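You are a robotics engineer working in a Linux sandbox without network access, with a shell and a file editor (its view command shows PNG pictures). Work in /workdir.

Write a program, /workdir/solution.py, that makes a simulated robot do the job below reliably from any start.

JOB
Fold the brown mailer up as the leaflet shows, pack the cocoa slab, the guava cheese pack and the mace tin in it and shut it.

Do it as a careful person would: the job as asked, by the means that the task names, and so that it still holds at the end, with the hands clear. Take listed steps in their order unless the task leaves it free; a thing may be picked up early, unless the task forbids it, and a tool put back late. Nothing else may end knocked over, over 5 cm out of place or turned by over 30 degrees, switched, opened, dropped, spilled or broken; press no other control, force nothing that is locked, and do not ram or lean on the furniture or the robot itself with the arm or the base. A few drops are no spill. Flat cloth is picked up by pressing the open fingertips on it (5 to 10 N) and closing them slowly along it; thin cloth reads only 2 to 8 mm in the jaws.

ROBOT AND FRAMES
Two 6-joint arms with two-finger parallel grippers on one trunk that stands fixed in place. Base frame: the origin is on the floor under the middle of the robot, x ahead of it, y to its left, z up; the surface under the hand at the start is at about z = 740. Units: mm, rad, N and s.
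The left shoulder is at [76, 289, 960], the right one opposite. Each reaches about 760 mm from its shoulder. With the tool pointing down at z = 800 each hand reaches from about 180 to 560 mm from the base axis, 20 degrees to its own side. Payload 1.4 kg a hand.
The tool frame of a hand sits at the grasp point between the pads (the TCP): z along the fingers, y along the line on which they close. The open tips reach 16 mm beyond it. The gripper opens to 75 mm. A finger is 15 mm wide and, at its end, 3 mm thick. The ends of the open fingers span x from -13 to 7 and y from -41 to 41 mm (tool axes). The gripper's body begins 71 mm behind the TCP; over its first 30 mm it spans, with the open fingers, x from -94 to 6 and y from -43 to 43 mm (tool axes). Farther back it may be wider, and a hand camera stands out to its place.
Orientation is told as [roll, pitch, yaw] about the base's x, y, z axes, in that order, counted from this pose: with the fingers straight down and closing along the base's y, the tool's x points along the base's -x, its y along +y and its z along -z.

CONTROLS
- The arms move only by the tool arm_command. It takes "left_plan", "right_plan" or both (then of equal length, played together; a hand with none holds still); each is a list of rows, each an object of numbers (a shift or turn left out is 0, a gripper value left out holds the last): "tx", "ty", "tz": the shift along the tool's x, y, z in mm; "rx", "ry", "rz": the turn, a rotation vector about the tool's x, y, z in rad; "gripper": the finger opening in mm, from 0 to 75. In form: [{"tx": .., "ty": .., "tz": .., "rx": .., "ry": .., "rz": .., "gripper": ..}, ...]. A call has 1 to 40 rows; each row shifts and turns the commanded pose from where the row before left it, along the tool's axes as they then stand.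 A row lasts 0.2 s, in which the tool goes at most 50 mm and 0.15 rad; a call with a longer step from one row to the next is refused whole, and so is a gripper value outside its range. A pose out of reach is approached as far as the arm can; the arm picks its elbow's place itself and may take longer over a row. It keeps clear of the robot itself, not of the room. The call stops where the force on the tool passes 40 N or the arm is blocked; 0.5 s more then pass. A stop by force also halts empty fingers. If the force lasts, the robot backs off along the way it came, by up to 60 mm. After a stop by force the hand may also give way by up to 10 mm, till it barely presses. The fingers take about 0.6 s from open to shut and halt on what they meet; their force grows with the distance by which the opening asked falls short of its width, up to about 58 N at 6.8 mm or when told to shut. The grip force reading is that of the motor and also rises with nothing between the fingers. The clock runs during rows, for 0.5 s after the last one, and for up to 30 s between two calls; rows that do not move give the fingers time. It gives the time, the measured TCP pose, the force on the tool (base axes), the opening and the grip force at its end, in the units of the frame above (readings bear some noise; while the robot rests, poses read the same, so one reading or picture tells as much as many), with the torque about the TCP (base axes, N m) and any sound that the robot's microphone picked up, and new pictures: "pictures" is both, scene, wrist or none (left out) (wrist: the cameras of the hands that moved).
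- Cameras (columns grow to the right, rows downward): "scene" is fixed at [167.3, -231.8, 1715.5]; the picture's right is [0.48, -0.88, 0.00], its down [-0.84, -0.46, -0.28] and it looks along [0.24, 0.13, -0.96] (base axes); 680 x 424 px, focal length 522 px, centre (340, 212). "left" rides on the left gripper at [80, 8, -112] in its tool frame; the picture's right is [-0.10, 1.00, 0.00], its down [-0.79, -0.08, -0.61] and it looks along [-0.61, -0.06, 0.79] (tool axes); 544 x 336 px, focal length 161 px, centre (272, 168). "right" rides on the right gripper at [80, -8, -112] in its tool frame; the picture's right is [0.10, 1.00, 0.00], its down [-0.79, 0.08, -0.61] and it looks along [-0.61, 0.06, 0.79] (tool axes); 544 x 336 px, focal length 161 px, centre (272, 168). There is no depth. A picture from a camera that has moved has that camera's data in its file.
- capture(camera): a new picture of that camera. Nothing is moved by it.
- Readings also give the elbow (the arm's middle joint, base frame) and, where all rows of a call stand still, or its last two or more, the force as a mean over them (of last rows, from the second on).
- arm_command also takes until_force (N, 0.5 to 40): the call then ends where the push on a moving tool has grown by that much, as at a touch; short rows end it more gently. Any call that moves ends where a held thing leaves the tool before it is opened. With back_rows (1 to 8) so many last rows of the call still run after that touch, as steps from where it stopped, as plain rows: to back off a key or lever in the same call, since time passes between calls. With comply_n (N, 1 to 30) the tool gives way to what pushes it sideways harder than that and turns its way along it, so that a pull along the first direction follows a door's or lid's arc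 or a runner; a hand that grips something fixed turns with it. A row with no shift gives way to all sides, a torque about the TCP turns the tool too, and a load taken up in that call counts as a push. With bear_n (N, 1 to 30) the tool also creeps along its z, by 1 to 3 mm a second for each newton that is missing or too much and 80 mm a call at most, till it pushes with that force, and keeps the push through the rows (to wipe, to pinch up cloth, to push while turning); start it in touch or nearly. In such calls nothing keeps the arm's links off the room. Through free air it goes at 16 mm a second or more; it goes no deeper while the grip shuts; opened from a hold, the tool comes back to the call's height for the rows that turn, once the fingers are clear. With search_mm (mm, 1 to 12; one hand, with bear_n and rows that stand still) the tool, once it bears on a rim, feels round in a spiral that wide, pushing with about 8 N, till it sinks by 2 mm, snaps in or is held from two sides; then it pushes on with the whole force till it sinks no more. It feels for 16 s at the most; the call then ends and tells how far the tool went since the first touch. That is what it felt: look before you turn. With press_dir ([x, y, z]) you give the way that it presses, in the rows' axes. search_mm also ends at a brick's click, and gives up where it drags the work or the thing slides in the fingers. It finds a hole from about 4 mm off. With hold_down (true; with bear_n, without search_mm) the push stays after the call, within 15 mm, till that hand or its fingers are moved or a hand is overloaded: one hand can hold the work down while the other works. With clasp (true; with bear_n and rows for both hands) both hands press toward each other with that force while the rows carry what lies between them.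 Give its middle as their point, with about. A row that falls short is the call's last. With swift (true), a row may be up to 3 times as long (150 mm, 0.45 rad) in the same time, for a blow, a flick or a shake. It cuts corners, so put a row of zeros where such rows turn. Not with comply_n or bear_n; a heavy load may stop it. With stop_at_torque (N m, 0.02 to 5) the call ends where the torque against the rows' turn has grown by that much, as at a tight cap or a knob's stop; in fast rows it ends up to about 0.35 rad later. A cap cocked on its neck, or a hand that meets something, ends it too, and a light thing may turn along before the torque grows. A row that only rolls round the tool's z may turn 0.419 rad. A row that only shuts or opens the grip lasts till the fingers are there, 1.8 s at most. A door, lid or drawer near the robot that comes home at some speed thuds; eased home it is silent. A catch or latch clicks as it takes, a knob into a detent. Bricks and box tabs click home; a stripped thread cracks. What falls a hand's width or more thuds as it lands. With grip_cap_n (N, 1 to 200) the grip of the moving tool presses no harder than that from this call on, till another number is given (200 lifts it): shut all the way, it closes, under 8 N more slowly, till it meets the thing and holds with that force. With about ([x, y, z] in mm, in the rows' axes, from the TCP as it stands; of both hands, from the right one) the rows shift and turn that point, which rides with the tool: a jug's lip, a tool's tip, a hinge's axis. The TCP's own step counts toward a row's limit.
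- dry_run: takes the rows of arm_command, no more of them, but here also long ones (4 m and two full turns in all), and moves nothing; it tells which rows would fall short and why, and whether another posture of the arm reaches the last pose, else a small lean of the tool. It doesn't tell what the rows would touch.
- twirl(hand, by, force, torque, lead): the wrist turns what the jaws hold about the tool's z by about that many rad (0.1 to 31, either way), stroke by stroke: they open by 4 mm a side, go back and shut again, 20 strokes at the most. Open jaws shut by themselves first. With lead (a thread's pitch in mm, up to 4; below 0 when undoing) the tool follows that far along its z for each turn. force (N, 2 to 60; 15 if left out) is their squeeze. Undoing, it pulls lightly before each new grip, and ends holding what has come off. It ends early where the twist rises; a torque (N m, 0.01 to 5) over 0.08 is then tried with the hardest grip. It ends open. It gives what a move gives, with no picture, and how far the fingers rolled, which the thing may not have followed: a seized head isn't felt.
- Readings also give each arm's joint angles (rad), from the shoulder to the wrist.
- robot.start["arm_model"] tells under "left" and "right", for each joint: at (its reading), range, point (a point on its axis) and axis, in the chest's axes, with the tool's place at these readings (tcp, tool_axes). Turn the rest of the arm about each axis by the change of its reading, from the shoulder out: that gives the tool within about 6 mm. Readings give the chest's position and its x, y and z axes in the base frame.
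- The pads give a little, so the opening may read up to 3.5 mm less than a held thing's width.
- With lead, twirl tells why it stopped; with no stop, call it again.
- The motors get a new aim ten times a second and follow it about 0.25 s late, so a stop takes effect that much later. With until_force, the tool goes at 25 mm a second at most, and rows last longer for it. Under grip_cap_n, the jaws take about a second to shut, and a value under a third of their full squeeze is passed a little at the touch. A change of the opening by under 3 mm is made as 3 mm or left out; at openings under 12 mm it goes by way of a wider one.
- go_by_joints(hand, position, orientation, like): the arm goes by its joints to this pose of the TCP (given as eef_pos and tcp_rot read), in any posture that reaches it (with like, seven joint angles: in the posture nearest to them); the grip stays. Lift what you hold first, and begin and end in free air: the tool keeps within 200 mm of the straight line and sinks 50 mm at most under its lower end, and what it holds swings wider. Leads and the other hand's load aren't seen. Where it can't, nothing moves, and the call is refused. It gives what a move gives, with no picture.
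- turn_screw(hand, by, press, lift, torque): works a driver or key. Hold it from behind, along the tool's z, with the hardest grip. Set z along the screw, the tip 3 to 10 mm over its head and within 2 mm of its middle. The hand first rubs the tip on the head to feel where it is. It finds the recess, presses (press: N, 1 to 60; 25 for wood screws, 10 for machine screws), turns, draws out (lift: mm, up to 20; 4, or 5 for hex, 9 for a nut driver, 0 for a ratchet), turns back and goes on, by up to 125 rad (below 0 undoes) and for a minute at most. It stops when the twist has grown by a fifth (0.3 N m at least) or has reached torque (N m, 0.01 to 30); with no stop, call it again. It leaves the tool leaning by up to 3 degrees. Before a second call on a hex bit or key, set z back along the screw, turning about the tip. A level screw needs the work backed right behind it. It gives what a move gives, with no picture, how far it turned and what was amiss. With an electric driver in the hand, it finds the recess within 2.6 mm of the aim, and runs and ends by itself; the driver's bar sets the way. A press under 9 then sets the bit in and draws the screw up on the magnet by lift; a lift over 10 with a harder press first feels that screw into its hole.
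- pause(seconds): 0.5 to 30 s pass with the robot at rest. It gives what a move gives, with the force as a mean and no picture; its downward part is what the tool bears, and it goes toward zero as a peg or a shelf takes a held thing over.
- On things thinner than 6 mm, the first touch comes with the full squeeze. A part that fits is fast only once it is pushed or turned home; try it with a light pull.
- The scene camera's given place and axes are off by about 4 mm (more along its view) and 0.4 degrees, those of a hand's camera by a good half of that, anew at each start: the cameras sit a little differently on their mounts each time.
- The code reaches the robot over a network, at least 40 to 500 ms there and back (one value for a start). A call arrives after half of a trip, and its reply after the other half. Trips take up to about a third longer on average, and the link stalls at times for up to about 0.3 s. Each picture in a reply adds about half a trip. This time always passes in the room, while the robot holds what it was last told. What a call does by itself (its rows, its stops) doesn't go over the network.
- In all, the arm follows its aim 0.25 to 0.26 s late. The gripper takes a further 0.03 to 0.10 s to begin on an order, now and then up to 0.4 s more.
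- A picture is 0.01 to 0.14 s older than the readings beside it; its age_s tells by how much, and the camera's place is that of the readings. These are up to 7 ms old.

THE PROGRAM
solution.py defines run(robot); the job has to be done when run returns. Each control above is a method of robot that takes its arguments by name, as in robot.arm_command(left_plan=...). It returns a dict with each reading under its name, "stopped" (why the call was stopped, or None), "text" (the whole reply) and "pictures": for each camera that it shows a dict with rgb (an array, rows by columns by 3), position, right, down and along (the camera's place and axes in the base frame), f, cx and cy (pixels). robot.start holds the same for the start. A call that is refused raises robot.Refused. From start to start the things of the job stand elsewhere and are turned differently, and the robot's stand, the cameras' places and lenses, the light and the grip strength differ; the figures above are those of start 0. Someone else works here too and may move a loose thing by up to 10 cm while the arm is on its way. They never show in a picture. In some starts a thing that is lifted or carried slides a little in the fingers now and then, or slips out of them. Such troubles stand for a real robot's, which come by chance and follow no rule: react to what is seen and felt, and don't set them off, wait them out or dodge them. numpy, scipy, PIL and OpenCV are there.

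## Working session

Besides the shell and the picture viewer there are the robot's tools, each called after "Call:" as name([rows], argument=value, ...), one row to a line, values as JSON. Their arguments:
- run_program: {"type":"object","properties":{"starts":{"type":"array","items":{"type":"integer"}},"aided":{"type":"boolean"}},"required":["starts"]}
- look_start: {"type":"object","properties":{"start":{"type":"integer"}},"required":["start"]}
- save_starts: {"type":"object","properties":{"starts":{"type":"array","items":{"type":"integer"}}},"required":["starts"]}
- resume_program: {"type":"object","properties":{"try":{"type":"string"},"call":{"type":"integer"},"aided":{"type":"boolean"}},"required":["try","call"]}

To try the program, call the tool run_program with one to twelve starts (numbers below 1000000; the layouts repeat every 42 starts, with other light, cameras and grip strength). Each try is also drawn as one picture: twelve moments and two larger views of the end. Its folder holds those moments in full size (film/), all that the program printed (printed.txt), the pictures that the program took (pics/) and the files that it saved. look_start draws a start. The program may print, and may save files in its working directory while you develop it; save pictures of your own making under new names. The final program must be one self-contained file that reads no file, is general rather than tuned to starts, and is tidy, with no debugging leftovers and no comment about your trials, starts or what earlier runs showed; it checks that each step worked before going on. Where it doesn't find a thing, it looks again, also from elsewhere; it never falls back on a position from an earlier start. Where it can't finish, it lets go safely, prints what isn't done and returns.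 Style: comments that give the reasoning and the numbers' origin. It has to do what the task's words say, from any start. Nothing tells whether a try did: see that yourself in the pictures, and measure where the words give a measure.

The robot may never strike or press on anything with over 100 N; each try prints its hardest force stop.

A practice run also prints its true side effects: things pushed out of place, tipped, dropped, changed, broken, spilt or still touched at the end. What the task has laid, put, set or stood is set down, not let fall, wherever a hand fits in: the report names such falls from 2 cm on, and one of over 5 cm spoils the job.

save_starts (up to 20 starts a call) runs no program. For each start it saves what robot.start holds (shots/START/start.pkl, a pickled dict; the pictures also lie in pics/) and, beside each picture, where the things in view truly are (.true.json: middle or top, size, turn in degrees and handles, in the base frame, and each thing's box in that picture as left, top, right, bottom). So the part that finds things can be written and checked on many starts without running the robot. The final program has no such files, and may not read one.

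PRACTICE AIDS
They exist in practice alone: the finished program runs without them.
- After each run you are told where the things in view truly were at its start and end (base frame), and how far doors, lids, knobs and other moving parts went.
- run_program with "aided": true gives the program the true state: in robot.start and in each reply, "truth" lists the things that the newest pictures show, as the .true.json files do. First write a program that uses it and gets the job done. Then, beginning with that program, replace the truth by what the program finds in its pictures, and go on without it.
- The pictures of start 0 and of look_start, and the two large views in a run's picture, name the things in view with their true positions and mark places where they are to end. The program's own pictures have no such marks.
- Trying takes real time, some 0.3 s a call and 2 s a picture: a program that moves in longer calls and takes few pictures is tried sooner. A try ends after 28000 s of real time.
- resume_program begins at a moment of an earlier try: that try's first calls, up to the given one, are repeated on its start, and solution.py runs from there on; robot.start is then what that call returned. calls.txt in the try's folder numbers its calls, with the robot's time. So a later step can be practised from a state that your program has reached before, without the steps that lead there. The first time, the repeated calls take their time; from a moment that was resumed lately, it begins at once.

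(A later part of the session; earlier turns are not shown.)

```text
truly, at the start (base frame, mm): brown mailer middle [357.0, 69.0, 741.0], turned 145.0 degrees; cocoa slab middle [571.0, 196.0, 748.0], turned -14.0 degrees; brown mailer inside top [355.0, 66.0, 743.0], turned 145.0 degrees; guava cheese pack middle [337.0, 302.0, 748.0], turned 141.0 degrees; mace tin middle [286.0, -460.0, 748.0], turned -132.0 degrees; brown mailer left lid wing middle [339.0, -122.0, 741.0], turned to 0.0 degrees (shut 90.0, open 0.0); brown mailer lid middle [261.0, -67.0, 741.0], turned to -0.0 degrees (shut 90.0, open 0.0); brown mailer tuck flap middle [215.0, -131.0, 741.0], turned to -0.0 degrees (shut 90.0, open 0.0); brown mailer left back ear middle [393.0, -58.0, 741.0], turned to 0.0 degrees (shut 90.0, open 0.0); brown mailer right outer wall middle [263.0, 136.0, 741.0], turned to -0.0 degrees (shut 90.0, open 0.0); brown mailer right front ear middle [321.0, 196.0, 741.0], turned to -0.0 degrees (shut 90.0, open 0.0); brown mailer back wall middle [308.0, 0.0, 741.0], turned to -0.0 degrees (shut 90.0, open 0.0); brown mailer right wall top middle [233.0, 157.0, 741.0], turned to -0.0 degrees (shut 90.0, open 0.0); brown mailer right inner wall middle [205.0, 177.0, 741.0], turned to -0.0 degrees (shut 90.0, open 0.0); brown mailer front wall middle [406.0, 137.0, 741.0], turned to 0.0 degrees (shut 90.0, open 0.0); brown mailer right back ear middle [226.0, 61.0, 741.0], turned to 0.0 degrees (shut 90.0, open 0.0)
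truly, at the end (base frame, mm): brown mailer left wall top middle [400.0, 86.0, 807.0], turned to 88.4 degrees (shut 90.0, open 0.0); brown mailer left outer wall middle [400.0, 89.0, 774.0], turned to 89.6 degrees (shut 90.0, open 0.0); brown mailer right wall top middle [397.0, -75.0, 807.0], turned to 88.4 degrees (shut 90.0, open 0.0); brown mailer left inner wall middle [400.0, 82.0, 775.0], turned to 91.0 degrees (shut 90.0, open 0.0); brown mailer right outer wall middle [397.0, -78.0, 774.0], turned to 89.6 degrees (shut 90.0, open 0.0); brown mailer right inner wall middle [397.0, -71.0, 775.0], turned to 90.9 degrees (shut 90.0, open 0.0); brown mailer lid middle [399.0, 6.0, 804.0], turned to 91.5 degrees (shut 90.0, open 0.0); brown mailer front wall middle [346.0, 6.0, 774.0], turned to 89.2 degrees (shut 90.0, open 0.0)
truly, parts that move: brown mailer left lid wing turns from 90 (shut) to 0 (open) degrees: 0 at the start, 0 to 172 on the way, 96.5 at the end; brown mailer lid turns from 90 (shut) to 0 (open) degrees: -0 at the start, -8.9 to 91.5 on the way, 91.5 at the end; brown mailer tuck flap turns from 90 (shut) to 0 (open) degrees: -0 at the start, -1 to 115.4 on the way, 88.1 at the end; brown mailer left back ear turns from 90 (shut) to 0 (open) degrees: 0 at the start, -29.3 to 155.7 on the way, 89.4 at the end; brown mailer right outer wall turns from 90 (shut) to 0 (open) degrees: -0 at the start, -0 to 90.4 on the way, 89.6 at the end; brown mailer right front ear turns from 90 (shut) to 0 (open) degrees: -0 at the start, -62.9 to 141.8 on the way, 89.4 at the end; brown mailer back wall turns from 90 (shut) to 0 (open) degrees: -0 at the start, -0 to 148.6 on the way, 91.2 at the end; brown mailer right wall top turns from 90 (shut) to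 0 (open) degrees: -0 at the start, -0 to 98.9 on the way, 88.4 at the end
   394 lock_side/squeeze_side/stroke_side STOP row 3 (right hand): the held thing left the tool; the commanded pose is
0@0[] 1@50[0,1,1] 2@70[13] 3@217[2] 4@245[2] 5@281[1] 6@290[1,1,1] 7@347[1,1,1] 8@418[1] 9@432[1] 10@446[1] 11@462[1] 12@479[1] 13@496[1,1] DONE n=546 1282s real 1853s

start 1029: the program ran to its end; ended at 1032 s after 473 calls; force stops 0; side effects: none; picture: runs/095_start1029/film.png
truly, at the start (base frame, mm): brown mailer middle [410.0, -30.0, 741.0], turned -84.0 degrees; cocoa slab middle [313.0, 315.0, 748.0], turned 25.0 degrees; brown mailer inside top [414.0, -29.0, 743.0], turned -84.0 degrees; guava cheese pack middle [478.0, 200.0, 748.0], turned 67.0 degrees; mace tin middle [307.0, -396.0, 748.0], turned 8.0 degrees; brown mailer left inner wall middle [390.0, 156.0, 741.0], turned to -0.0 degrees (shut 90.0, open 0.0); brown mailer left wall top middle [394.0, 121.0, 741.0], turned to -0.0 degrees (shut 90.0, open 0.0); brown mailer left outer wall middle [398.0, 86.0, 741.0], turned to -0.0 degrees (shut 90.0, open 0.0); brown mailer left front ear middle [317.0, 63.0, 741.0], turned to -0.0 degrees (shut 90.0, open 0.0); brown mailer right front ear middle [339.0, -141.0, 741.0], turned to -0.0 degrees (shut 90.0, open 0.0); brown mailer left back ear middle [481.0, 81.0, 741.0], turned to 0.0 degrees (shut 90.0, open 0.0); brown mailer front wall middle [327.0, -39.0, 741.0], turned to 0.0 degrees (shut 90.0, open 0.0); brown mailer right outer wall middle [423.0, -145.0, 741.0], turned to -0.0 degrees (shut 90.0, open 0.0); brown mailer right wall top middle [427.0, -181.0, 741.0], turned to -0.0 degrees (shut 90.0, open 0.0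); brown mailer right inner wall middle [430.0, -215.0, 741.0], turned to -0.0 degrees (shut 90.0, open 0.0); brown mailer left lid wing middle [565.0, 84.0, 741.0], turned to 0.0 degrees (shut 90.0, open 0.0)
truly, at the end (base frame, mm): brown mailer left wall top middle [384.0, 89.0, 806.0], turned to 92.9 degrees (shut 90.0, open 0.0); brown mailer left outer wall middle [385.0, 92.0, 774.0], turned to 89.6 degrees (shut 90.0, open 0.0); brown mailer right wall top middle [371.0, -71.0, 807.0], turned to 87.7 degrees (shut 90.0, open 0.0); brown mailer left inner wall middle [384.0, 85.0, 775.0], turned to 86.5 degrees (shut 90.0, open 0.0); brown mailer right outer wall middle [371.0, -74.0, 774.0], turned to 89.6 degrees (shut 90.0, open 0.0); brown mailer right inner wall middle [371.0, -67.0, 775.0], turned to 91.7 degrees (shut 90.0, open 0.0); brown mailer lid middle [378.0, 9.0, 804.0], turned to 91.5 degrees (shut 90.0, open 0.0); brown mailer front wall middle [326.0, 13.0, 774.0], turned to 89.2 degrees (shut 90.0, open 0.0); brown mailer back wall middle [428.0, 5.0, 774.0], turned to 91.1 degrees (shut 90.0, open 0.0)
truly, parts that move: brown mailer left inner wall turns from 90 (shut) to 0 (open) degrees: -0 at the start, -0 to 110.6 on the way, 86.5 at the end; brown mailer left wall top turns from 90 (shut) to 0 (open) degrees: -0 at the start, -0 to 98.9 on the way, 92.9 at the end; brown mailer left outer wall turns from 90 (shut) to 0 (open) degrees: -0 at the start, -0 to 90.4 on the way, 89.6 at the end; brown mailer left front ear turns from 90 (shut) to 0 (open) degrees: -0 at the start, -54.8 to 138.4 on the way, 89.4 at the end; brown mailer right front ear turns from 90 (shut) to 0 (open) degrees: -0 at the start, -54.8 to 142.4 on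 the way, 89.4 at the end; brown mailer left back ear turns from 90 (shut) to 0 (open) degrees: 0 at the start, -48.2 to 159.8 on the way, 89.5 at the end; brown mailer front wall turns from 90 (shut) to 0 (open) degrees: 0 at the start, 0 to 153.9 on the way, 89.2 at the end; brown mailer right outer wall turns from 90 (shut) to 0 (open) degrees: -0 at the start, -0 to 90.4 on the way, 89.6 at the end
0@0[] 1@50[1,1,1] 2@82[5] 3@159[3] 4@200[2] 5@235[1] 6@244[1,1,1] 7@296[1,1,1] 8@345[1] 9@359[1] 10@373[1] 11@389[1] 12@406[1] 13@423[1,1] DONE n=473 1032s real 1487s

start 1043: the program ran to its end; ended at 1229 s after 489 calls; force stops 0; side effects: none; picture: runs/095_start1043/film.png
truly, at the start (base frame, mm): brown mailer middle [491.0, -168.0, 741.0], turned 44.0 degrees; cocoa slab middle [563.0, 426.0, 748.0], turned -103.0 degrees; brown mailer inside top [489.0, -166.0, 743.0], turned 44.0 degrees; guava cheese pack middle [587.0, 198.0, 748.0], turned -150.0 degrees; mace tin middle [495.0, -403.0, 748.0], turned -118.0 degrees; brown mailer left back ear middle [360.0, -181.0, 741.0], turned to 0.0 degrees (shut 90.0, open 0.0); brown mailer left lid wing middle [307.0, -117.0, 741.0], turned to 0.0 degrees (shut 90.0, open 0.0); brown mailer back wall middle [432.0, -108.0, 741.0], turned to -0.0 degrees (shut 90.0, open 0.0); brown mailer left outer wall middle [409.0, -250.0, 741.0], turned to -0.0 degrees (shut 90.0, open 0.0); brown mailer lid middle [375.0, -49.0, 741.0], turned to -0.0 degrees (shut 90.0, open 0.0); brown mailer left wall top middle [383.0, -275.0, 741.0], turned to -0.0 degrees (shut 90.0, open 0.0); brown mailer left inner wall middle [358.0, -299.0, 741.0], turned to -0.0 degrees (shut 90.0, open 0.0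); brown mailer tuck flap middle [320.0, 7.0, 741.0], turned to -0.0 degrees (shut 90.0, open 0.0); brown mailer left front ear middle [476.0, -299.0, 741.0], turned to -0.0 degrees (shut 90.0, open 0.0); brown mailer right back ear middle [507.0, -38.0, 741.0], turned to 0.0 degrees (shut 90.0, open 0.0); brown mailer right lid wing middle [444.0, 17.0, 741.0], turned to 0.0 degrees (shut 90.0, open 0.0)
truly, at the end (base frame, mm): brown mailer left wall top middle [402.0, 81.0, 807.0], turned to 88.6 degrees (shut 90.0, open 0.0); brown mailer right wall top middle [387.0, -79.0, 807.0], turned to 89.2 degrees (shut 90.0, open 0.0); brown mailer left outer wall middle [403.0, 84.0, 774.0], turned to 89.6 degrees (shut 90.0, open 0.0); brown mailer left inner wall middle [402.0, 77.0, 775.0], turned to 90.8 degrees (shut 90.0, open 0.0); brown mailer right outer wall middle [387.0, -82.0, 774.0], turned to 89.6 degrees (shut 90.0, open 0.0); brown mailer right inner wall middle [388.0, -75.0, 775.0], turned to 90.1 degrees (shut 90.0, open 0.0); brown mailer lid middle [395.0, 1.0, 804.0], turned to 91.5 degrees (shut 90.0, open 0.0); brown mailer front wall middle [343.0, 6.0, 774.0], turned to 89.2 degrees (shut 90.0, open 0.0)
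truly, parts that move: brown mailer left back ear turns from 90 (shut) to 0 (open) degrees: 0 at the start, -37.4 to 156.9 on the way, 89.5 at the end; brown mailer left lid wing turns from 90 (shut) to 0 (open) degrees: 0 at the start, 0 to 172 on the way, 97.3 at the end; brown mailer back wall turns from 90 (shut) to 0 (open) degrees: -0 at the start, -0 to 150.6 on the way, 91.1 at the end; brown mailer left outer wall turns from 90 (shut) to 0 (open) degrees: -0 at the start, -0 to 90.4 on the way, 89.6 at the end; brown mailer lid turns from 90 (shut) to 0 (open) degrees: -0 at the start, -8.8 to 91.5 on the way, 91.5 at the end; brown mailer left wall top turns from 90 (shut) to 0 (open) degrees: -0 at the start, -0 to 99.1 on the way, 88.6 at the end; brown mailer left inner wall turns from 90 (shut) to 0 (open) degrees: -0 at the start, -0 to 110.4 on the way, 90.8 at the end; brown mailer tuck flap turns from 90 (shut) to 0 (open) degrees: -0 at the start, -0.9 to 115.4 on the way, 88.1 at the end
   58 set_aside STOP row 7 (left hand): the held thing left the tool; the commanded pose is 
0@0[] 1@50[0,0,2] 2@72[8] 3@174[3] 4@213[2] 5@248[1] 6@257[1,1,1] 7@313[1,1,1] 8@363[1] 9@377[1] 10@391[1] 11@405[1] 12@422[1] 13@439[1,1] DONE n=489 1226s real 1788s

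start 1046: the program ran to its end; ended at 163 s after 99 calls; force stops 0; side effects: none; picture: runs/095_start1046/film.png
truly, at the start (base frame, mm): brown mailer middle [456.0, 106.0, 741.0], turned -179.0 degrees; cocoa slab middle [336.0, 235.0, 748.0], turned 34.0 degrees; brown mailer inside top [456.0, 102.0, 743.0], turned -179.0 degrees; guava cheese pack middle [394.0, 431.0, 748.0], turned -116.0 degrees; mace tin middle [413.0, -268.0, 748.0], turned 81.0 degrees; brown mailer right lid wing middle [364.0, -63.0, 741.0], turned to 0.0 degrees (shut 90.0, open 0.0); brown mailer right back ear middle [355.0, 20.0, 741.0], turned to 0.0 degrees (shut 90.0, open 0.0); brown mailer right inner wall middle [269.0, 101.0, 741.0], turned to -0.0 degrees (shut 90.0, open 0.0); brown mailer right wall top middle [304.0, 102.0, 741.0], turned to -0.0 degrees (shut 90.0, open 0.0); brown mailer right front ear middle [351.0, 185.0, 741.0], turned to -0.0 degrees (shut 90.0, open 0.0); brown mailer right outer wall middle [340.0, 103.0, 741.0], turned to -0.0 degrees (shut 90.0, open 0.0); brown mailer lid middle [460.0, -61.0, 741.0], turned to -0.0 degrees (shut 90.0, open 0.0); brown mailer back wall middle [458.0, 21.0, 741.0], turned to -0.0 degrees (shut 90.0, open 0.0); brown mailer front wall middle [453.0, 189.0, 741.0], turned to 0.0 degrees (shut 90.0, open 0.0); brown mailer tuck flap middle [462.0, -139.0, 741.0], turned to -0.0 degrees (shut 90.0, open 0.0); brown mailer left lid wing middle [555.0, -58.0, 741.0], turned to 0.0 degrees (shut 90.0, open 0.0)
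truly, at the end (base frame, mm): brown mailer middle [456.0, 106.0, 741.0], turned -179.0 degrees; cocoa slab middle [336.0, 235.0, 748.0], turned 34.0 degrees; brown mailer inside top [456.0, 102.0, 743.0], turned -179.0 degrees; guava cheese pack middle [394.0, 431.0, 748.0], turned -116.0 degrees; mace tin middle [413.0, -268.0, 748.0], turned 81.0 degrees; brown mailer right outer wall middle [340.0, 103.0, 741.0], turned to -0.0 degrees (shut 90.0, open 0.0); brown mailer right front ear middle [351.0, 185.0, 741.0], turned to -0.0 degrees (shut 90.0, open 0.0); brown mailer right wall top middle [304.0, 102.0, 741.0], turned to -0.0 degrees (shut 90.0, open 0.0); brown mailer right inner wall middle [269.0, 101.0, 741.0], turned to -0.0 degrees (shut 90.0, open 0.0); brown mailer right back ear middle [355.0, 20.0, 741.0], turned to 0.0 degrees (shut 90.0, open 0.0); brown mailer front wall middle [453.0, 189.0, 741.0], turned to 0.0 degrees (shut 90.0, open 0.0); brown mailer back wall middle [458.0, 21.0, 741.0], turned to -0.0 degrees (shut 90.0, open 0.0); brown mailer right lid wing middle [364.0, -63.0, 741.0], turned to 0.0 degrees (shut 90.0, open 0.0); brown mailer left front ear middle [556.0, 191.0, 741.0], turned to -0.0 degrees (shut 90.0, open 0.0); brown mailer tuck flap middle [462.0, -139.0, 741.0], turned to -0.0 degrees (shut 90.0, open 0.0); brown mailer left outer wall middle [571.0, 108.0, 741.0], turned to -0.0 degrees (shut 90.0, open 0.0)
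truly, parts that move: brown mailer right lid wing turns from 90 (shut) to 0 (open) degrees: 0 at the start, 0 to 0 on the way, 0 at the end; brown mailer right back ear turns from 90 (shut) to 0 (open) degrees: 0 at the start, 0 to 0 on the way, 0 at the end; brown mailer right inner wall turns from 90 (shut) to 0 (open) degrees: -0 at the start, -0 to -0 on the way, -0 at the end; brown mailer right wall top turns from 90 (shut) to 0 (open) degrees: -0 at the start, -0 to -0 on the way, -0 at the end; brown mailer right front ear turns from 90 (shut) to 0 (open) degrees: -0 at the start, -0 to -0 on the way, -0 at the end; brown mailer right outer wall turns from 90 (shut) to 0 (open) degrees: -0 at the start, -0 to -0 on the way, -0 at the end; brown mailer lid turns from 90 (shut) to 0 (open) degrees: -0 at the start, -0 to -0 on the way, -0 at the end; brown mailer back wall turns from 90 (shut) to 0 (open) degrees: -0 at the start, -0 to -0 on the way, -0 at the end
0@0[] FAIL Failed the blank and the three goods were not all found n=99 162s real 142s

start 1052: the program ran to its end; ended at 1351 s after 572 calls; force stops 0; side effects: none; picture: runs/095_start1052/film.png
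truly, at the start (base frame, mm): brown mailer middle [340.0, -126.0, 741.0], turned -102.0 degrees; cocoa slab middle [306.0, 180.0, 748.0], turned -119.0 degrees; brown mailer inside top [344.0, -126.0, 743.0], turned -102.0 degrees; guava cheese pack middle [521.0, 42.0, 748.0], turned -76.0 degrees; mace tin middle [362.0, -436.0, 748.0], turned -143.0 degrees; brown mailer left front ear middle [281.0, -8.0, 741.0], turned to -0.0 degrees (shut 90.0, open 0.0); brown mailer right inner wall middle [302.0, -308.0, 741.0], turned to -0.0 degrees (shut 90.0, open 0.0); brown mailer right wall top middle [309.0, -274.0, 741.0], turned to -0.0 degrees (shut 90.0, open 0.0); brown mailer right outer wall middle [317.0, -239.0, 741.0], turned to -0.0 degrees (shut 90.0, open 0.0); brown mailer right back ear middle [400.0, -243.0, 741.0], turned to 0.0 degrees (shut 90.0, open 0.0); brown mailer left wall top middle [372.0, 23.0, 741.0], turned to -0.0 degrees (shut 90.0, open 0.0); brown mailer left outer wall middle [364.0, -12.0, 741.0], turned to -0.0 degrees (shut 90.0, open 0.0); brown mailer left inner wall middle [379.0, 57.0, 741.0], turned to -0.0 degrees (shut 90.0, open 0.0); brown mailer front wall middle [259.0, -109.0, 741.0], turned to 0.0 degrees (shut 90.0, open 0.0); brown mailer right lid wing middle [483.0, -254.0, 741.0], turned to 0.0 degrees (shut 90.0, open 0.0); brown mailer right front ear middle [239.0, -209.0, 741.0], turned to -0.0 degrees (shut 90.0, open 0.0)
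truly, at the end (base frame, mm): brown mailer middle [454.0, 37.0, 741.0], turned -107.0 degrees; guava cheese pack middle [447.0, 42.0, 767.0], turned -107.0 degrees; mace tin middle [448.0, 43.0, 783.0], turned -109.0 degrees; brown mailer left lid wing middle [472.0, 103.0, 817.0], turned to 96.7 degrees (shut 90.0, open 0.0); brown mailer left wall top middle [478.0, 113.0, 807.0], turned to 89.5 degrees (shut 90.0, open 0.0); brown mailer right wall top middle [430.0, -40.0, 807.0], turned to 89.9 degrees (shut 90.0, open 0.0); brown mailer right lid wing middle [431.0, -28.0, 817.0], turned to 97.2 degrees (shut 90.0, open 0.0); brown mailer left outer wall middle [479.0, 116.0, 774.0], turned to 89.6 degrees (shut 90.0, open 0.0); brown mailer right outer wall middle [429.0, -43.0, 774.0], turned to 89.6 degrees (shut 90.0, open 0.0); brown mailer left inner wall middle [477.0, 109.0, 775.0], turned to 89.8 degrees (shut 90.0, open 0.0); brown mailer tuck flap middle [400.0, 53.0, 858.0], turned to 53.0 degrees (shut 90.0, open 0.0); brown mailer lid middle [464.0, 33.0, 836.0], turned to 53.1 degrees (shut 90.0, open 0.0); brown mailer front wall middle [405.0, 52.0, 774.0], turned to 90.8 degrees (shut 90.0, open 0.0); leaflet middle [733.0, -137.0, 873.0], turned -95.0 degrees
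truly, parts that move: brown mailer left front ear turns from 90 (shut) to 0 (open) degrees: -0 at the start, -61.8 to 137.7 on the way, 89.5 at the end; brown mailer right inner wall turns from 90 (shut) to 0 (open) degrees: -0 at the start, -0 to 110 on the way, 89.4 at the end; brown mailer right wall top turns from 90 (shut) to 0 (open) degrees: -0 at the start, -0 to 99 on the way, 89.9 at the end; brown mailer right outer wall turns from 90 (shut) to 0 (open) degrees: -0 at the start, -0 to 90.4 on the way, 89.6 at the end; brown mailer right back ear turns from 90 (shut) to 0 (open) degrees: 0 at the start, -35.5 to 166.1 on the way, 89.5 at the end; brown mailer left wall top turns from 90 (shut) to 0 (open) degrees: -0 at the start, -0 to 99 on the way, 89.5 at the end; brown mailer left outer wall turns from 90 (shut) to 0 (open) degrees: -0 at the start, -0 to 90.4 on the way, 89.6 at the end; brown mailer left inner wall turns from 90 (shut) to 0 (open) degrees: -0 at the start, -0 to 110.3 on the way, 89.8 at the end
   565 MISHAP the jaws missed the card
0@0[] 1@50[0,1,1] 2@70[3] 3@127[4] 4@178[2] 5@213[1] 6@222[1,1,1] 7@276[1,1,1] 8@327[1] 9@341[1] 10@355[1] 11@369[1] 12@386[1] 13@403[1, 6] FAIL Failed the lid would not stay shut n=572 1348s real 1856s

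start 1056: the program ran to its end; ended at 1239 s after 539 calls; force stops 0; side effects: none; picture: runs/095_start1056/film.png
truly, at the start (base frame, mm): brown mailer middle [296.0, -125.0, 741.0], turned 134.0 degrees; cocoa slab middle [415.0, 99.0, 748.0], turned 129.0 degrees; brown mailer inside top [293.0, -128.0, 743.0], turned 134.0 degrees; guava cheese pack middle [338.0, 227.0, 748.0], turned 12.0 degrees; mace tin middle [273.0, -498.0, 748.0], turned -145.0 degrees; brown mailer right front ear middle [285.0, 6.0, 741.0], turned to -0.0 degrees (shut 90.0, open 0.0); brown mailer left back ear middle [307.0, -257.0, 741.0], turned to 0.0 degrees (shut 90.0, open 0.0); brown mailer left lid wing middle [242.0, -309.0, 741.0], turned to 0.0 degrees (shut 90.0, open 0.0); brown mailer right wall top middle [191.0, -16.0, 741.0], turned to -0.0 degrees (shut 90.0, open 0.0); brown mailer left wall top middle [401.0, -235.0, 741.0], turned to -0.0 degrees (shut 90.0, open 0.0); brown mailer left outer wall middle [376.0, -209.0, 741.0], turned to -0.0 degrees (shut 90.0, open 0.0); brown mailer right outer wall middle [216.0, -41.0, 741.0], turned to -0.0 degrees (shut 90.0, open 0.0); brown mailer right inner wall middle [167.0, 10.0, 741.0], turned to -0.0 degrees (shut 90.0, open 0.0); brown mailer left inner wall middle [425.0, -260.0, 741.0], turned to -0.0 degrees (shut 90.0, open 0.0); brown mailer back wall middle [235.0, -184.0, 741.0], turned to -0.0 degrees (shut 90.0, open 0.0); brown mailer front wall middle [356.0, -68.0, 741.0], turned to 0.0 degrees (shut 90.0, open 0.0)
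truly, at the end (base frame, mm): brown mailer right wall top middle [398.0, -84.0, 807.0], turned to 88.2 degrees (shut 90.0, open 0.0); brown mailer left wall top middle [410.0, 76.0, 806.0], turned to 93.2 degrees (shut 90.0, open 0.0); brown mailer right outer wall middle [398.0, -87.0, 774.0], turned to 89.6 degrees (shut 90.0, open 0.0); brown mailer right inner wall middle [398.0, -80.0, 775.0], turned to 91.2 degrees (shut 90.0, open 0.0); brown mailer left outer wall middle [410.0, 80.0, 774.0], turned to 89.6 degrees (shut 90.0, open 0.0); brown mailer left inner wall middle [410.0, 73.0, 774.0], turned to 86.2 degrees (shut 90.0, open 0.0); brown mailer lid middle [404.0, -4.0, 804.0], turned to 91.5 degrees (shut 90.0, open 0.0); brown mailer front wall middle [352.0, 0.0, 774.0], turned to 89.2 degrees (shut 90.0, open 0.0)
truly, parts that move: brown mailer right front ear turns from 90 (shut) to 0 (open) degrees: -0 at the start, -64.6 to 141.4 on the way, 89.4 at the end; brown mailer left back ear turns from 90 (shut) to 0 (open) degrees: 0 at the start, -45.7 to 162.5 on the way, 89.5 at the end; brown mailer left lid wing turns from 90 (shut) to 0 (open) degrees: 0 at the start, 0 to 172 on the way, 90.1 at the end; brown mailer right wall top turns from 90 (shut) to 0 (open) degrees: -0 at the start, -0 to 98.8 on the way, 88.2 at the end; brown mailer left wall top turns from 90 (shut) to 0 (open) degrees: -0 at the start, -0 to 98.4 on the way, 93.2 at the end; brown mailer left outer wall turns from 90 (shut) to 0 (open) degrees: -0 at the start, -0 to 90.4 on the way, 89.6 at the end; brown mailer right outer wall turns from 90 (shut) to 0 (open) degrees: -0 at the start, -0 to 90.4 on the way, 89.6 at the end; brown mailer right inner wall turns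 from 90 (shut) to 0 (open) degrees: -0 at the start, -0 to 110.4 on the way, 91.2 at the end
   516 insist/tuck/follow STOP row 2 (right hand): the held thing left the tool; the commanded pose is
0@0[] 1@50[0,1,1] 2@70[10] 3@190[5] 4@254[2] 5@289[1] 6@298[1,1,1] 7@353[1,1,1] 8@403[1] 9@418[1] 10@432[2] 11@453[1] 12@470[1] 13@487[1,1] DONE n=539 1237s real 1788s
```

```bash
cd /workdir && ls && ls src tmp | head -100 && wc -l src/*.py && cat tmp/d.sh && cat tmp/pics.py
```

```text
__pycache__
arm.py
dev.py
ex.py
f2.py
f3.py
fold.py
geo.py
lib.py
main.py
mk.sh
opt.py
pics
runs
shots
solution.py
src
start0
tmp
vis.py
src:
10_base.py
20_model.py
30_vision.py
35_table.py
40_arm.py
50_motion.py
60_watch.py
70_table.py
80_fold.py
90_close.py
99_run.py

tmp:
a.png
angs.py
b.png
beam.py
body.pkl
c1.py
c10.pkl
c10.py
c11.py
c12.py
c13.py
c14.py
c15.py
c2.py
c20.py
c21.py
c3.py
c4.py
c5.py
c6.py
c7.py
c8.py
c9.py
cal1.py
cal2.py
cal3.py
cal4.py
calib13.pkl
calib34.pkl
chr.py
clear.py
col.py
col2.py
coll.py
cover.py
cover2.py
cover3.py
cover4.py
crop.py
d.sh
devsol.py
dist.py
dry.py
e1.py
e2.py
e3.py
e4.py
e5.py
ears.py
ed.py
el.py
fake.py
far.py
free.py
g.py
gd.py
geom.py
goods.pkl
gs.py
gs2.py
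ins.py
last.sh
lay.py
m.png
m0.png
m1.png
m2.png
m2.py
main_083.py
main_090.py
main_093.py
mkgoods.py
mont.py
o.png
o1.py
o_57_0.png
o_57_14.png
o_57_15.png
o_57_2.png
o_57_22.png
o_57_23.png
o_57_24.png
o_57_27.png
o_57_4.png
o_60_0.png
o_60_12.png
    86 src/10_base.py
   148 src/20_model.py
   202 src/30_vision.py
   123 src/35_table.py
   235 src/40_arm.py
   177 src/50_motion.py
   213 src/60_watch.py
   311 src/70_table.py
   465 src/80_fold.py
   181 src/90_close.py
    15 src/99_run.py
  2156 total
#!/bin/bash
# tmp/d.sh RUN from to  -> dev.txt lines
awk -v a=$2 -v b=$3 '{n=$1; sub("@","",n)} n+0>=a && n+0<=b' runs/$1/dev.txt | sed 's/approach\/look/ap/; s/^  //' | cut -c1-${4:-170}
import sys; sys.path.insert(0,'/workdir')
from dev import load
import numpy as np, cv2
run=sys.argv[1]; ns=[int(a) for a in sys.argv[2:]]
L=load('runs/'+run); ims=[]
for e in L:
    if e['n'] in ns:
        for k,p in e['pictures'].items():
            im=cv2.resize(p['rgb'][...,::-1].copy(),(544,336)); cv2.putText(im,f"{e['n']} {k}",(5,18),0,.6,(0,255,255),2); ims.append(im)
while len(ims)%3: ims.append(ims[0]*0)
cv2.imwrite('tmp/o.png',np.vstack([np.hstack(ims[i:i+3]) for i in range(0,len(ims),3)]))
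print([e['n'] for e in L if e['pictures']])
```

```bash
cd /workdir && ls -d */ | head -30; ls -d */095* 2>/dev/null; cat src/35_table.py
```

```text
__pycache__/
pics/
runs/
shots/
src/
start0/
tmp/
runs/095_start1008
runs/095_start1013
runs/095_start1022
runs/095_start1024
runs/095_start1029
runs/095_start1043
runs/095_start1046
runs/095_start1052
runs/095_start1056
runs/095_start202
runs/095_start203
runs/095_start204
# ---------------------------------------------------------------- seeing the table and the goods

MAP_CELL = 6.0
MAP_POINTS = np.stack(np.meshgrid(np.arange(-60, 860, MAP_CELL), np.arange(-720, 720, MAP_CELL), [TABLE],
                                  indexing='ij'), -1)[:, :, 0]


def on_map(layer, points):
    cell = np.rint((points[..., :2] - MAP_POINTS[0, 0, :2]) / MAP_CELL).astype(int)
    cell = np.clip(cell, 0, np.array(layer.shape) - 1)
    return layer[cell[..., 0], cell[..., 1]]


def from_above(views, layer):
    """The mean of a layer of several views on a map of the table, and how well each cell is seen."""
    total = weight = 0
    for view in views:
        pixels = view.camera.project(MAP_POINTS)
        seen = sample(view.known, pixels) * (300 / np.linalg.norm(MAP_POINTS - view.camera.place, axis=-1)) ** 3
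        total, weight = total + seen * sample(layer(view).astype('f4'), pixels), weight + seen
    return (total / (weight + .01)).astype('f4'), weight


def table_tint(pictures, blank):
    """The table's colour in a list of (rgb, camera).  While the blank is unknown, the table is the
    less red part of the work area; beside the blank it is the redder part, which no sun has paled."""
    spots = MAP_POINTS[(abs(MAP_POINTS[..., 0] - 410) < 140) & (abs(MAP_POINTS[..., 1]) < 480)]
    if blank:
        spots = spots[card_distance(blank.frames(), spots) > 30]
    green, red, blue = np.concatenate([sample(log_colours(rgb), camera.project(spots[None]))[0] for rgb, camera in pictures]).T
    fair = (green > np.percentile(green, 95) - 1.1) & (green < np.log(240))  # neither the dark robot nor burnt out
    tint = np.percentile(red[fair], 60 if blank else 25)
    return vec(tint, np.median(blue[fair & (abs(red - tint) < .02)]))


def find_blank(views):
    """The flat blank anywhere within reach and at any turn: card inside it, none around it."""
    card, _ = from_above(views, lambda view: (2 * view.card - 1) * (view.red < .25))
    offsets = np.stack(np.meshgrid(*[np.arange(-52, 53) * MAP_CELL] * 2, indexing='ij'), -1)
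    x, y = MAP_POINTS[..., 0], MAP_POINTS[..., 1]
    best = -np.inf, None
    for yaw in range(-180, 180, 4):
        cell = np.clip(offsets @ turn(UP, yaw)[:2, :2] + MAP_ORIGIN, 0, 511).astype(int)
        inside = (PANEL_MAP[cell[..., 1], cell[..., 0]] >= 0).astype('f4')
        around = cv2.dilate(inside, np.ones((13, 13))) - inside
        score = cv2.filter2D(card, -1, (inside / inside.sum() - around / around.sum()) / 2, borderType=cv2.BORDER_CONSTANT)
        score[(x < 130) | (x > 640) | (abs(y) > 450)] = -1
        k = np.unravel_index(score.argmax(), score.shape)
        if score[k] > best[0]:
            best = score[k], BENCH.at(x[k], y[k], yaw)
    return best


def find_leaflet(views, blank, goods):
    """A map of the distance from the leaflet: brown drawings on paper that is less green than
    the table.  Glare is less green too, but it is bright."""
    red, blue, light = (from_above(views, attrgetter(layer))[0] for layer in ('red', 'blue', 'light'))
    found = (red > .05) | ((red + blue > .028) & (red > -.025) & (light < .05))
    found &= (MAP_POINTS[..., 0] > 540) & (abs(MAP_POINTS[..., 1]) < 420)
    found[found] = card_distance(blank.frames(), MAP_POINTS[found]) > 14
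    for good in goods:
        found &= np.linalg.norm(MAP_POINTS - good.origin, axis=-1) > 75
    found = cv2.morphologyEx(found.astype('u1'), cv2.MORPH_OPEN, np.ones((4, 4)))
    return np.minimum(cv2.distanceTransform(1 - found, cv2.DIST_L2, 5), 200) * MAP_CELL - 10


# Length and width, measured from pictures; the largest goes in first.
GOODS = {'cocoa slab': (85, 45), 'guava cheese pack': (70, 42), 'mace tin': (62, 44)}
THICK = 16
COMPASS = np.array([(cos(a), sin(a)) for a in range(0, 360, 15)]).T


def coloured_patches(view, name):
    """The pixels of each patch of this good's colour.  The yellow tin is much less blue than the
    table, and brighter than the leaflet's brown.  Slab and pack are much redder than card, with
    glare on them bluer too; of the two, the pink pack is the bluer at any brightness."""
    def patches(mask, tidying):
        mask = cv2.morphologyEx((mask & (view.known > 0)).astype('u1'), tidying, np.ones((3, 3)))
        _, labels, boxes, _ = cv2.connectedComponentsWithStats(mask)
        return [labels == k for k in np.flatnonzero(boxes[1:, 4] > 30) + 1]

    def pixels(patch):
        return np.argwhere(patch)[:, ::-1]

    if name == 'mace tin':
        found, suits = patches(view.blue < -.35, cv2.MORPH_CLOSE), view.light - view.blue > -.2
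        # Sunlight or glare pales the tin's top, but not its sides.
        pale = patches(view.blue < np.interp(view.light, [-.3, -.1], [-.35, -.12]), cv2.MORPH_CLOSE)
        found += [patch for patch in pale if np.percentile(view.blue[patch], 5) < -.3 and np.median(view.light[patch]) > -.15]
    else:
        found = patches((view.red + np.maximum(view.blue, 0) > .28) & (view.red > .14) & (view.blue > -.3), cv2.MORPH_CLOSE)
        suits = (cv2.GaussianBlur(view.blue - .12 * view.light, (0, 0), 1) > .2) != (name == 'cocoa slab')
        # A patch too long for one good may be both, touching.
        found += [part for patch in found if np.ptp(view.camera.on_plane(pixels(patch), TABLE + THICK)[:, :2] @ COMPASS, 0).max() > 108
                  for part in patches(patch & suits, cv2.MORPH_OPEN)]
    return [pixels(patch) for patch in found if suits[patch].mean() > .5]


def find_good(view, name):
    """The misfit in mm and the frame of the box on the table whose outline is most like that
    of a patch of its colour.  Outlines are compared by their extent in 24 directions."""
    camera, (length, width) = view.camera, GOODS[name]
    corners = np.array([(u * length / 2, v * width / 2, z) for u in (-1, 1) for v in (-1, 1) for z in (0, THICK)])
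    best = np.inf, None
    for patch in coloured_patches(view, name):
        x, y, _ = middle = camera.on_plane(patch.mean(0), TABLE + THICK / 2)
        if not (120 < x < 780 and abs(y) < 680):
            continue
        extent = (patch @ COMPASS).max(0) + .5

        def misses(place):
            pixels = camera.project(corners @ turn(UP, place[2]).T + (*place[:2], TABLE))
            return np.r_[(pixels @ COMPASS).max(0) + place[3] - extent, 2 * place[3]]

        for yaw in 0, 60, 120:
            fit = least_squares(misses, (x, y, yaw, 0), max_nfev=12)
            # Half a pixel is added so that a far, small patch cannot fit by chance.
            misfit = (np.sqrt(np.mean(fit.fun ** 2)) + .5) * np.linalg.norm(middle - camera.place) / camera.focal
            if misfit < best[0]:
                best = misfit, BENCH.at(*fit.x[:3])
    return best
```

```bash
cd /workdir && cat src/70_table.py
```

```text
# ---------------------------------------------------------------- clearing the table and laying the blank out

def ahead(u, v, z, lean):
    return Pose(vec(u, v, z), attitude(vec(0, sin(lean), -cos(lean)), -EY), 0)


# Two rounds of views that cover the table within reach; the second is used if the first fails.
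SURVEYS = [[ahead(130, 330, 250, 10), Pose(vec(250, 330, 250), aimed(88, 0, 0), 0),
            Pose(vec(430, 330, 230), aimed(88, 0, 0), 0), ahead(410, 290, 200, -5), ahead(340, 400, 230, 20)],
           [ahead(480, 340, 220, 5), Pose(vec(400, 440, 200), aimed(80, 0, 30), 0),
            Pose(vec(230, 420, 250), aimed(80, 0, -30), 0), ahead(200, 290, 200, -5)]]
# Close views of a good.  Glare on its top may hide it from one of these directions, not from all.
LOOKOUTS = [facing(UP * 8, aimed(*angles), distance).but(gap=70)
            for *angles, distance in [(65, 0, 0, 110), (45, 0, 0, 170), (88, 0, 60, 120), (88, 0, -60, 120), (45, 0, 80, 200),
                                      (65, 0, 0, 150), (88, 0, 100, 120), (88, 0, -100, 120), (88, 0, 80, 170), (88, 0, -80, 170)]]


def sees_past_trunk(pose, point):
    """Whether the camera's line of sight to a point clears the trunk's edge at x = 167, z = 860."""
    x, _, z = pose.tcp + pose.axes @ (80, 0, -112)
    return np.interp(860, [point[2], z], [point[0], x]) > 167


def take(tilt, lean=0, twist=0):
    """The jaws across a good, in its frame, with the camera over its near end."""
    point = vec(-3 - abs(twist) / 4, 0, 4 + abs(lean) / 2)
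    return Pose(point, attitude(vec(-sin(tilt), 0, -cos(tilt)), EX), 72).turned(EX, lean, point).turned(UP, twist, UP)


# At this tilt the fingers' slanted backs clear the box's side wall.
PACKING_GRIP = take(25)
# For a good at the edge of the reach or close under a shoulder, the squarest first.
GRIPS = [take(tilt, lean * k, twist * m) for lean, twist in ((0, 0), (0, 10), (6, 10), (8, 18))
         for tilt in (25, 10, 40, -12, -22) for k in (1, -1) for m in (1, -1) if (lean or k > 0) and (twist or m > 0)]


def touch(pose, force):
    """Land lightly first: a force that built up in the air would shift the landing."""
    return [pose.shifted(0, 0, 6), pose.pressing(1), pose.pressing(1), pose.pressing(force)]


class Clearer(Watcher):
    """Finds everything, moves the goods out of the way and drags the blank to where both
    hands can work on it."""
    CARRY = 25  # mm: carried just over the other goods, a good has no way to fall

    def __init__(self, robot):
        super().__init__(robot)
        self.goods = {}
        self.lead_side = -1    # the hand that raises the back wall; the lid is turned its way
        self.turntable = None  # where the blank is turned

    def survey(self, poses):
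        shots = []
        for pose in poses:
            for side in sorted(HAND, key=lambda s: s * self.arms[s].tcp[1]):
                self.travel(side, pose, BENCH)
            shots += [(side, self.snap(side)) for side in HAND]
        return shots

    def note_goods(self, views, names):
        """Note where these goods are; False if one is missing."""
        found = {name: min((find_good(view, name) for view in views), key=itemgetter(0)) for name in names}
        self.goods.update({name: place for name, (misfit, place) in found.items() if misfit < 12})
        return all(misfit < 12 for misfit, _ in found.values())

    def take_stock(self):
        shots = []
        for poses in SURVEYS:
            shots += self.survey(poses)
            views = self.balance(shots, find_blank(self.balance(shots, None))[1])
            score, blank = find_blank(views)
            if score < .45:
                continue
            self.believe(1, blank)
            self.note_goods(views, GOODS)
            self.board = find_leaflet(views, blank, self.goods.values())
            if min([self.calibrate(side) for side in HAND]) < 2:
                continue
            # With the arms' errors known, the same pictures give a much truer map.
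            views = [self.view(*shot) for shot in shots]
            if self.note_goods(views, GOODS):
                self.board = find_leaflet(views, find_blank(views)[1], self.goods.values())
                return self.choose_places()
        raise Failed('the blank and the three goods were not all found')

    def choose_places(self):
        """As far from the trunk as the leaflet allows, for the hands need room on that side.
        Turning the lid 20 degrees aside gains room for the hand that goes behind it."""
        def room(side, x):
            blank = self.mailer.at(x, -20 * side, -90 - 20 * side)
            corners = [(-55, 275), (55, 275), (-128, 190), (90, 325), (170, 320)]
            return on_map(self.board, np.array([vec(u * side, v, 0) for u, v in corners]) @ blank.axes.T + blank.origin).min()

        options = [(min(room(side, x), 15), x, -side) for side in HAND for x in range(325, 376, 5)]
        _, x, other = max(options)
        self.lead_side = side = -other
        self.work = self.mailer.at(x, -20 * side, -90 - 20 * side)
        spots = [vec(x, y, TABLE) for x in range(420, 329, -10) for y in (10, 40, -20)]
        self.turntable = max(spots, key=lambda spot: min(on_map(self.board, spot), BLANK_RADIUS + 15))

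    # The goods

    def hand_for(self, place):
        return 1 if place.origin[1] < 0 else -1

    def radial(self, side, point):
        """A frame at this point in which the hand comes from its shoulder."""
        x, y, _ = (self.arms[side].chain.points[0] - point) * side
        return BENCH.at(*point[:2], np.arctan2(y, x) / DEG)

    def grip_for(self, place, grips):
        """The first of these grips that the hand reaches, and the good's frame, either way round."""
        side = self.hand_for(place)
        frames = [place.at(*place.origin[:2], place.yaw + flip) for flip in (0, 180)]
        frames.sort(key=lambda frame: abs(wrap(frame.yaw - self.radial(side, place.origin).yaw)))
        return next(((grip, frame) for grip in grips for frame in frames
                     if all(self.reaches(side, grip.shifted(0, 0, lift), frame) for lift in (50, 0))), None)

    def sight(self, name):
        """Look at a good from close by, and again if it is not where it was."""
        for poses in [None] + SURVEYS:
            if poses and not self.note_goods([self.view(*shot) for shot in self.survey(poses)], [name]):
                continue
            side = self.hand_for(self.goods[name])
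            if apart(self.arms[-side].tcp, self.goods[name].origin) < 330:
                self.aside(-side)
            for pose in LOOKOUTS:
                frame = self.radial(side, self.goods[name].origin)
                if sees_past_trunk(self.placed(side, pose, frame), frame.origin - 48 * EX) and self.reaches(side, pose, frame):
                    self.travel(side, pose, frame)
                    misfit, place = find_good(self.view(side, self.snap(side)), name)
                    if misfit < 8:
                        moved, self.goods[name] = apart(place.origin, self.goods[name].origin), place
                        if misfit < 3.5 and moved < 40:
                            return place
        raise Failed(f'the {name} is not to be seen')

    def has(self, side, name):
        """Whether the jaws hold this good; held askew, it reads wider."""
        return self.arms[side].holding and -7 < self.arms[side].gap - GOODS[name][1] < 16

    def pick(self, name, grip, frame):
        """Take a good, gently enough for soft food, and lift it.  The arm's errors change with
        its posture, so the last aim is taken from right above."""
        side = self.hand_for(frame)
        for _ in range(3):
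            self.travel(side, grip.shifted(0, 0, 50), frame)
            misfit, place = find_good(self.view(side, self.snap(side)), name)
            if misfit > 3.5:
                break
            self.goods[name], off = place, apart(place.origin, frame.origin)
            frame = frame.at(*place.origin[:2], frame.yaw + wrap(2 * (place.yaw - frame.yaw)) / 2)
            if off > 30:
                return False
            if off < 10:
                break
        self.move(side, [grip.shifted(0, 0, 30), grip, grip], 80, frame)
        self.move(side, [grip.but(gap=0)] * 8, frame=frame, grip_cap_n=7)
        self.arms[side].holding = grip
        if not self.has(side, name):
            self.let_go(side)
            return False
        self.move(side, [grip.shifted(0, 0, self.CARRY).but(gap=None)], frame=frame)
        return True

    def put(self, side, name, pose, frame, lift):
        """Set the good down from above; False if it is no longer in the jaws."""
        arm, pose = self.arms[side], pose.but(gap=None)
        self.move(side, [pose] * 2, 60, frame)
        held = self.has(side, name)
        arm.holding = None
        self.move(side, [pose.but(gap=max(arm.gap, GOODS[name][1]) + 9)] * 3 + [pose.shifted(0, 0, lift)], frame=frame)
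        return held

    def in_the_way(self, point):
        """Whether the blank, on its way to the work place, or a hand at work would come there."""
        start = self.mailer
        way = [replace(start, origin=start.origin + (self.turntable - start.middle) * part) for part in np.linspace(0, 1, 8)]
        if any(start.angles.values()):
            way = [start]
        return (min(apart(point, self.turntable), apart(point, self.work.middle)) < BLANK_RADIUS + 80
                or min(card_distance(blank.frames(), point[None])[0] for blank in way) < 65)

    def free_spot(self, name, side, grip):
        """A frame out of the way, where that hand can set the good down and take it for packing."""
        others = [place.origin for other, place in self.goods.items() if other != name]
        spots = [vec(x, -side * u, TABLE) for x in range(360, 541, 20) for u in range(300, 521 if side > 0 else 411, 20)]
        for spot in sorted(spots, key=lambda spot: apart(spot, vec(360, -side * 370, 0))):
            frame = self.radial(side, spot)
            if (all(apart(spot, other) > 105 for other in others) and not self.in_the_way(spot)
                    and all(self.reaches(side, pose.shifted(0, 0, 60), frame) for pose in (grip, PACKING_GRIP))):
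                return frame
        return None

    def draw_in(self, name):
        """Slide a good that no grip reaches toward the middle of the reach, under a light fingertip."""
        place = self.goods[name]
        side = self.hand_for(place)
        way = unit(vec(420, -330 * side, TABLE) - place.origin)
        start, end = (replace(BENCH, origin=place.origin + way * distance) for distance in (12, 82))
        for angles in (45, 90, 90), (60, -90, 90), (60, -90, -90):
            tip = Pose(UP * THICK, aimed(*angles), 0)
            if all(self.reaches(side, tip.shifted(0, 0, lift), frame) for lift in (0, 40) for frame in (start, end)):
                self.travel(side, tip.shifted(0, 0, 40), start)
                self.move(side, touch(tip, 3), 60, start)
                self.move(side, [tip.pressing(3), tip, tip.shifted(0, 0, 40)], 60, end)
                self.goods[name] = replace(place, origin=place.origin + way * 60)
                self.sight(name)
                return
        raise Failed(f'the {name} is out of reach')

    def set_aside(self, name, may_shuffle=True):
        """One try at moving a good to a free spot."""
        place = self.sight(name)
        side, grip = self.hand_for(place), self.grip_for(place, GRIPS)
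        if not grip:
            return self.draw_in(name)
        spot = self.free_spot(name, side, grip[0])
        if not spot:
            neighbour = min(set(self.goods) - {name}, key=lambda other: apart(self.goods[other].origin, vec(440, -side * 360, 0)))
            if not may_shuffle:
                raise Failed(f'there is no room for the {name}')
            return self.set_aside(neighbour, False)
        if self.pick(name, *grip):
            self.move(side, [grip[0].shifted(0, 0, self.CARRY).but(gap=None)], 120, spot)
            if self.put(side, name, grip[0].shifted(0, 0, 1), spot, 60):
                self.goods[name] = spot

    def clear_table(self):
        for name in sorted(GOODS, key=lambda name: -abs(self.goods[name].origin[1])):
            self.persist(f'the {name} stays in the way', partial(self.set_aside, name),
                         lambda: not self.in_the_way(self.goods[name].origin)
                         and self.grip_for(self.goods[name], [PACKING_GRIP]), 6)

    # The blank

    def find_flat(self):
        """Look at the blank after it has been moved; the picture also improves the arm's model.
        False if the hands had to leave their places to find it."""
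        self.forget_place()
        side = self.hand_for(self.mailer)
        if self.learn(side, self.snap(side)) or self.see(side):
            return True
        score, blank = find_blank([self.view(*shot) for shot in self.survey(SURVEYS[0][:3])])
        if score > .45:
            self.believe(side, blank)
        if not self.calibrate(side):
            self.look(side, FROM_ABOVE)
        return False

    def fingertips(self, frame):
        """Poses in this frame for both fingertips, as wide apart as leaves them well inside the card."""
        tips = {}
        for side in HAND:
            for u in range(110, 50, -5):
                tips[side] = Pose(vec(u, 0, CARD), attitude(vec(-.3, 0, -1), vec(1, -.5, 0)), 0)
                around = self.placed(side, tips[side], frame).point + 14 * np.c_[COMPASS.T, np.zeros(24)]
                if card_distance(self.mailer.frames(), around).max() < 2:
                    break
        return tips

    def drag(self):
        """One stroke toward the work place: first to the turntable, there round by up to 50
        degrees.  Where only one fingertip reaches the blank, it is drawn along but not turned."""
        def stroke(twist):
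            return [BENCH.at(*(blank.middle + (goal - blank.middle) * part)[:2], -90 + twist * (part - .5))
                    for part in np.linspace(0, 1, 5)]

        def hover():
            for side in sorted(tips, key=lambda s: apart(self.arms[s].tcp, blank.middle)):
                self.travel(side, tips[side].shifted(0, 0, 50), frames[0])

        def go(frame, poses, speed=60):
            self.play({side: [self.placed(side, pose, frame) for pose in poses(side)] for side in tips}, speed)

        blank, wanted = self.mailer, wrap(self.work.yaw - self.mailer.yaw)
        goal = self.work.middle if abs(wanted) < 25 else self.turntable
        for most in (50, 30, 15, 0) if apart(blank.middle, goal) < 60 else (0,):
            frames = stroke(twist := np.clip(wanted, -most, most))
            tips = self.fingertips(frames[0])
            if all(self.reaches(side, tips[side].shifted(0, 0, 50), frames[0]) for side in HAND):
                break
        else:
            side = self.hand_for(blank)
            tips = {side: tips[side].but(point=vec(0, 0, CARD))}
            self.aside(-side)
        hover()
        stayed = self.find_flat()
        if apart(self.mailer.middle, blank.middle) > 12:
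            return
        if not stayed:
            hover()
        force, lead = 7 / len(tips), dict.fromkeys(tips, np.zeros(3))
        go(frames[0], lambda side: touch(tips[side], force))
        self.play({side: [self.placed(side, tips[side].pressing(force), f) for f in frames[1:]] for side in tips}, 60)
        for _ in range(2):  # the soft arms lag by a centimetre or two
            for side in tips:
                lead[side] = lead[side] + (tips[side].point - self.where(side, frame=frames[-1]).point) * (1, 1, 0)
            go(frames[-1], lambda side: [tips[side].pressing(force).shifted(*lead[side])])
        go(frames[-1], lambda side: [tips[side], tips[side].shifted(0, 0, 90)], 100)
        axes = turn(UP, twist) @ blank.axes
        self.believe(1, replace(blank, origin=goal - axes[:, 1] * 45, axes=axes))
        self.find_flat()

    def lay_out(self):
        self.persist('the blank could not be dragged into place', self.drag, lambda: not self.astray(10, 4), 14)
        for side in HAND:
            self.calibrate(side)
```

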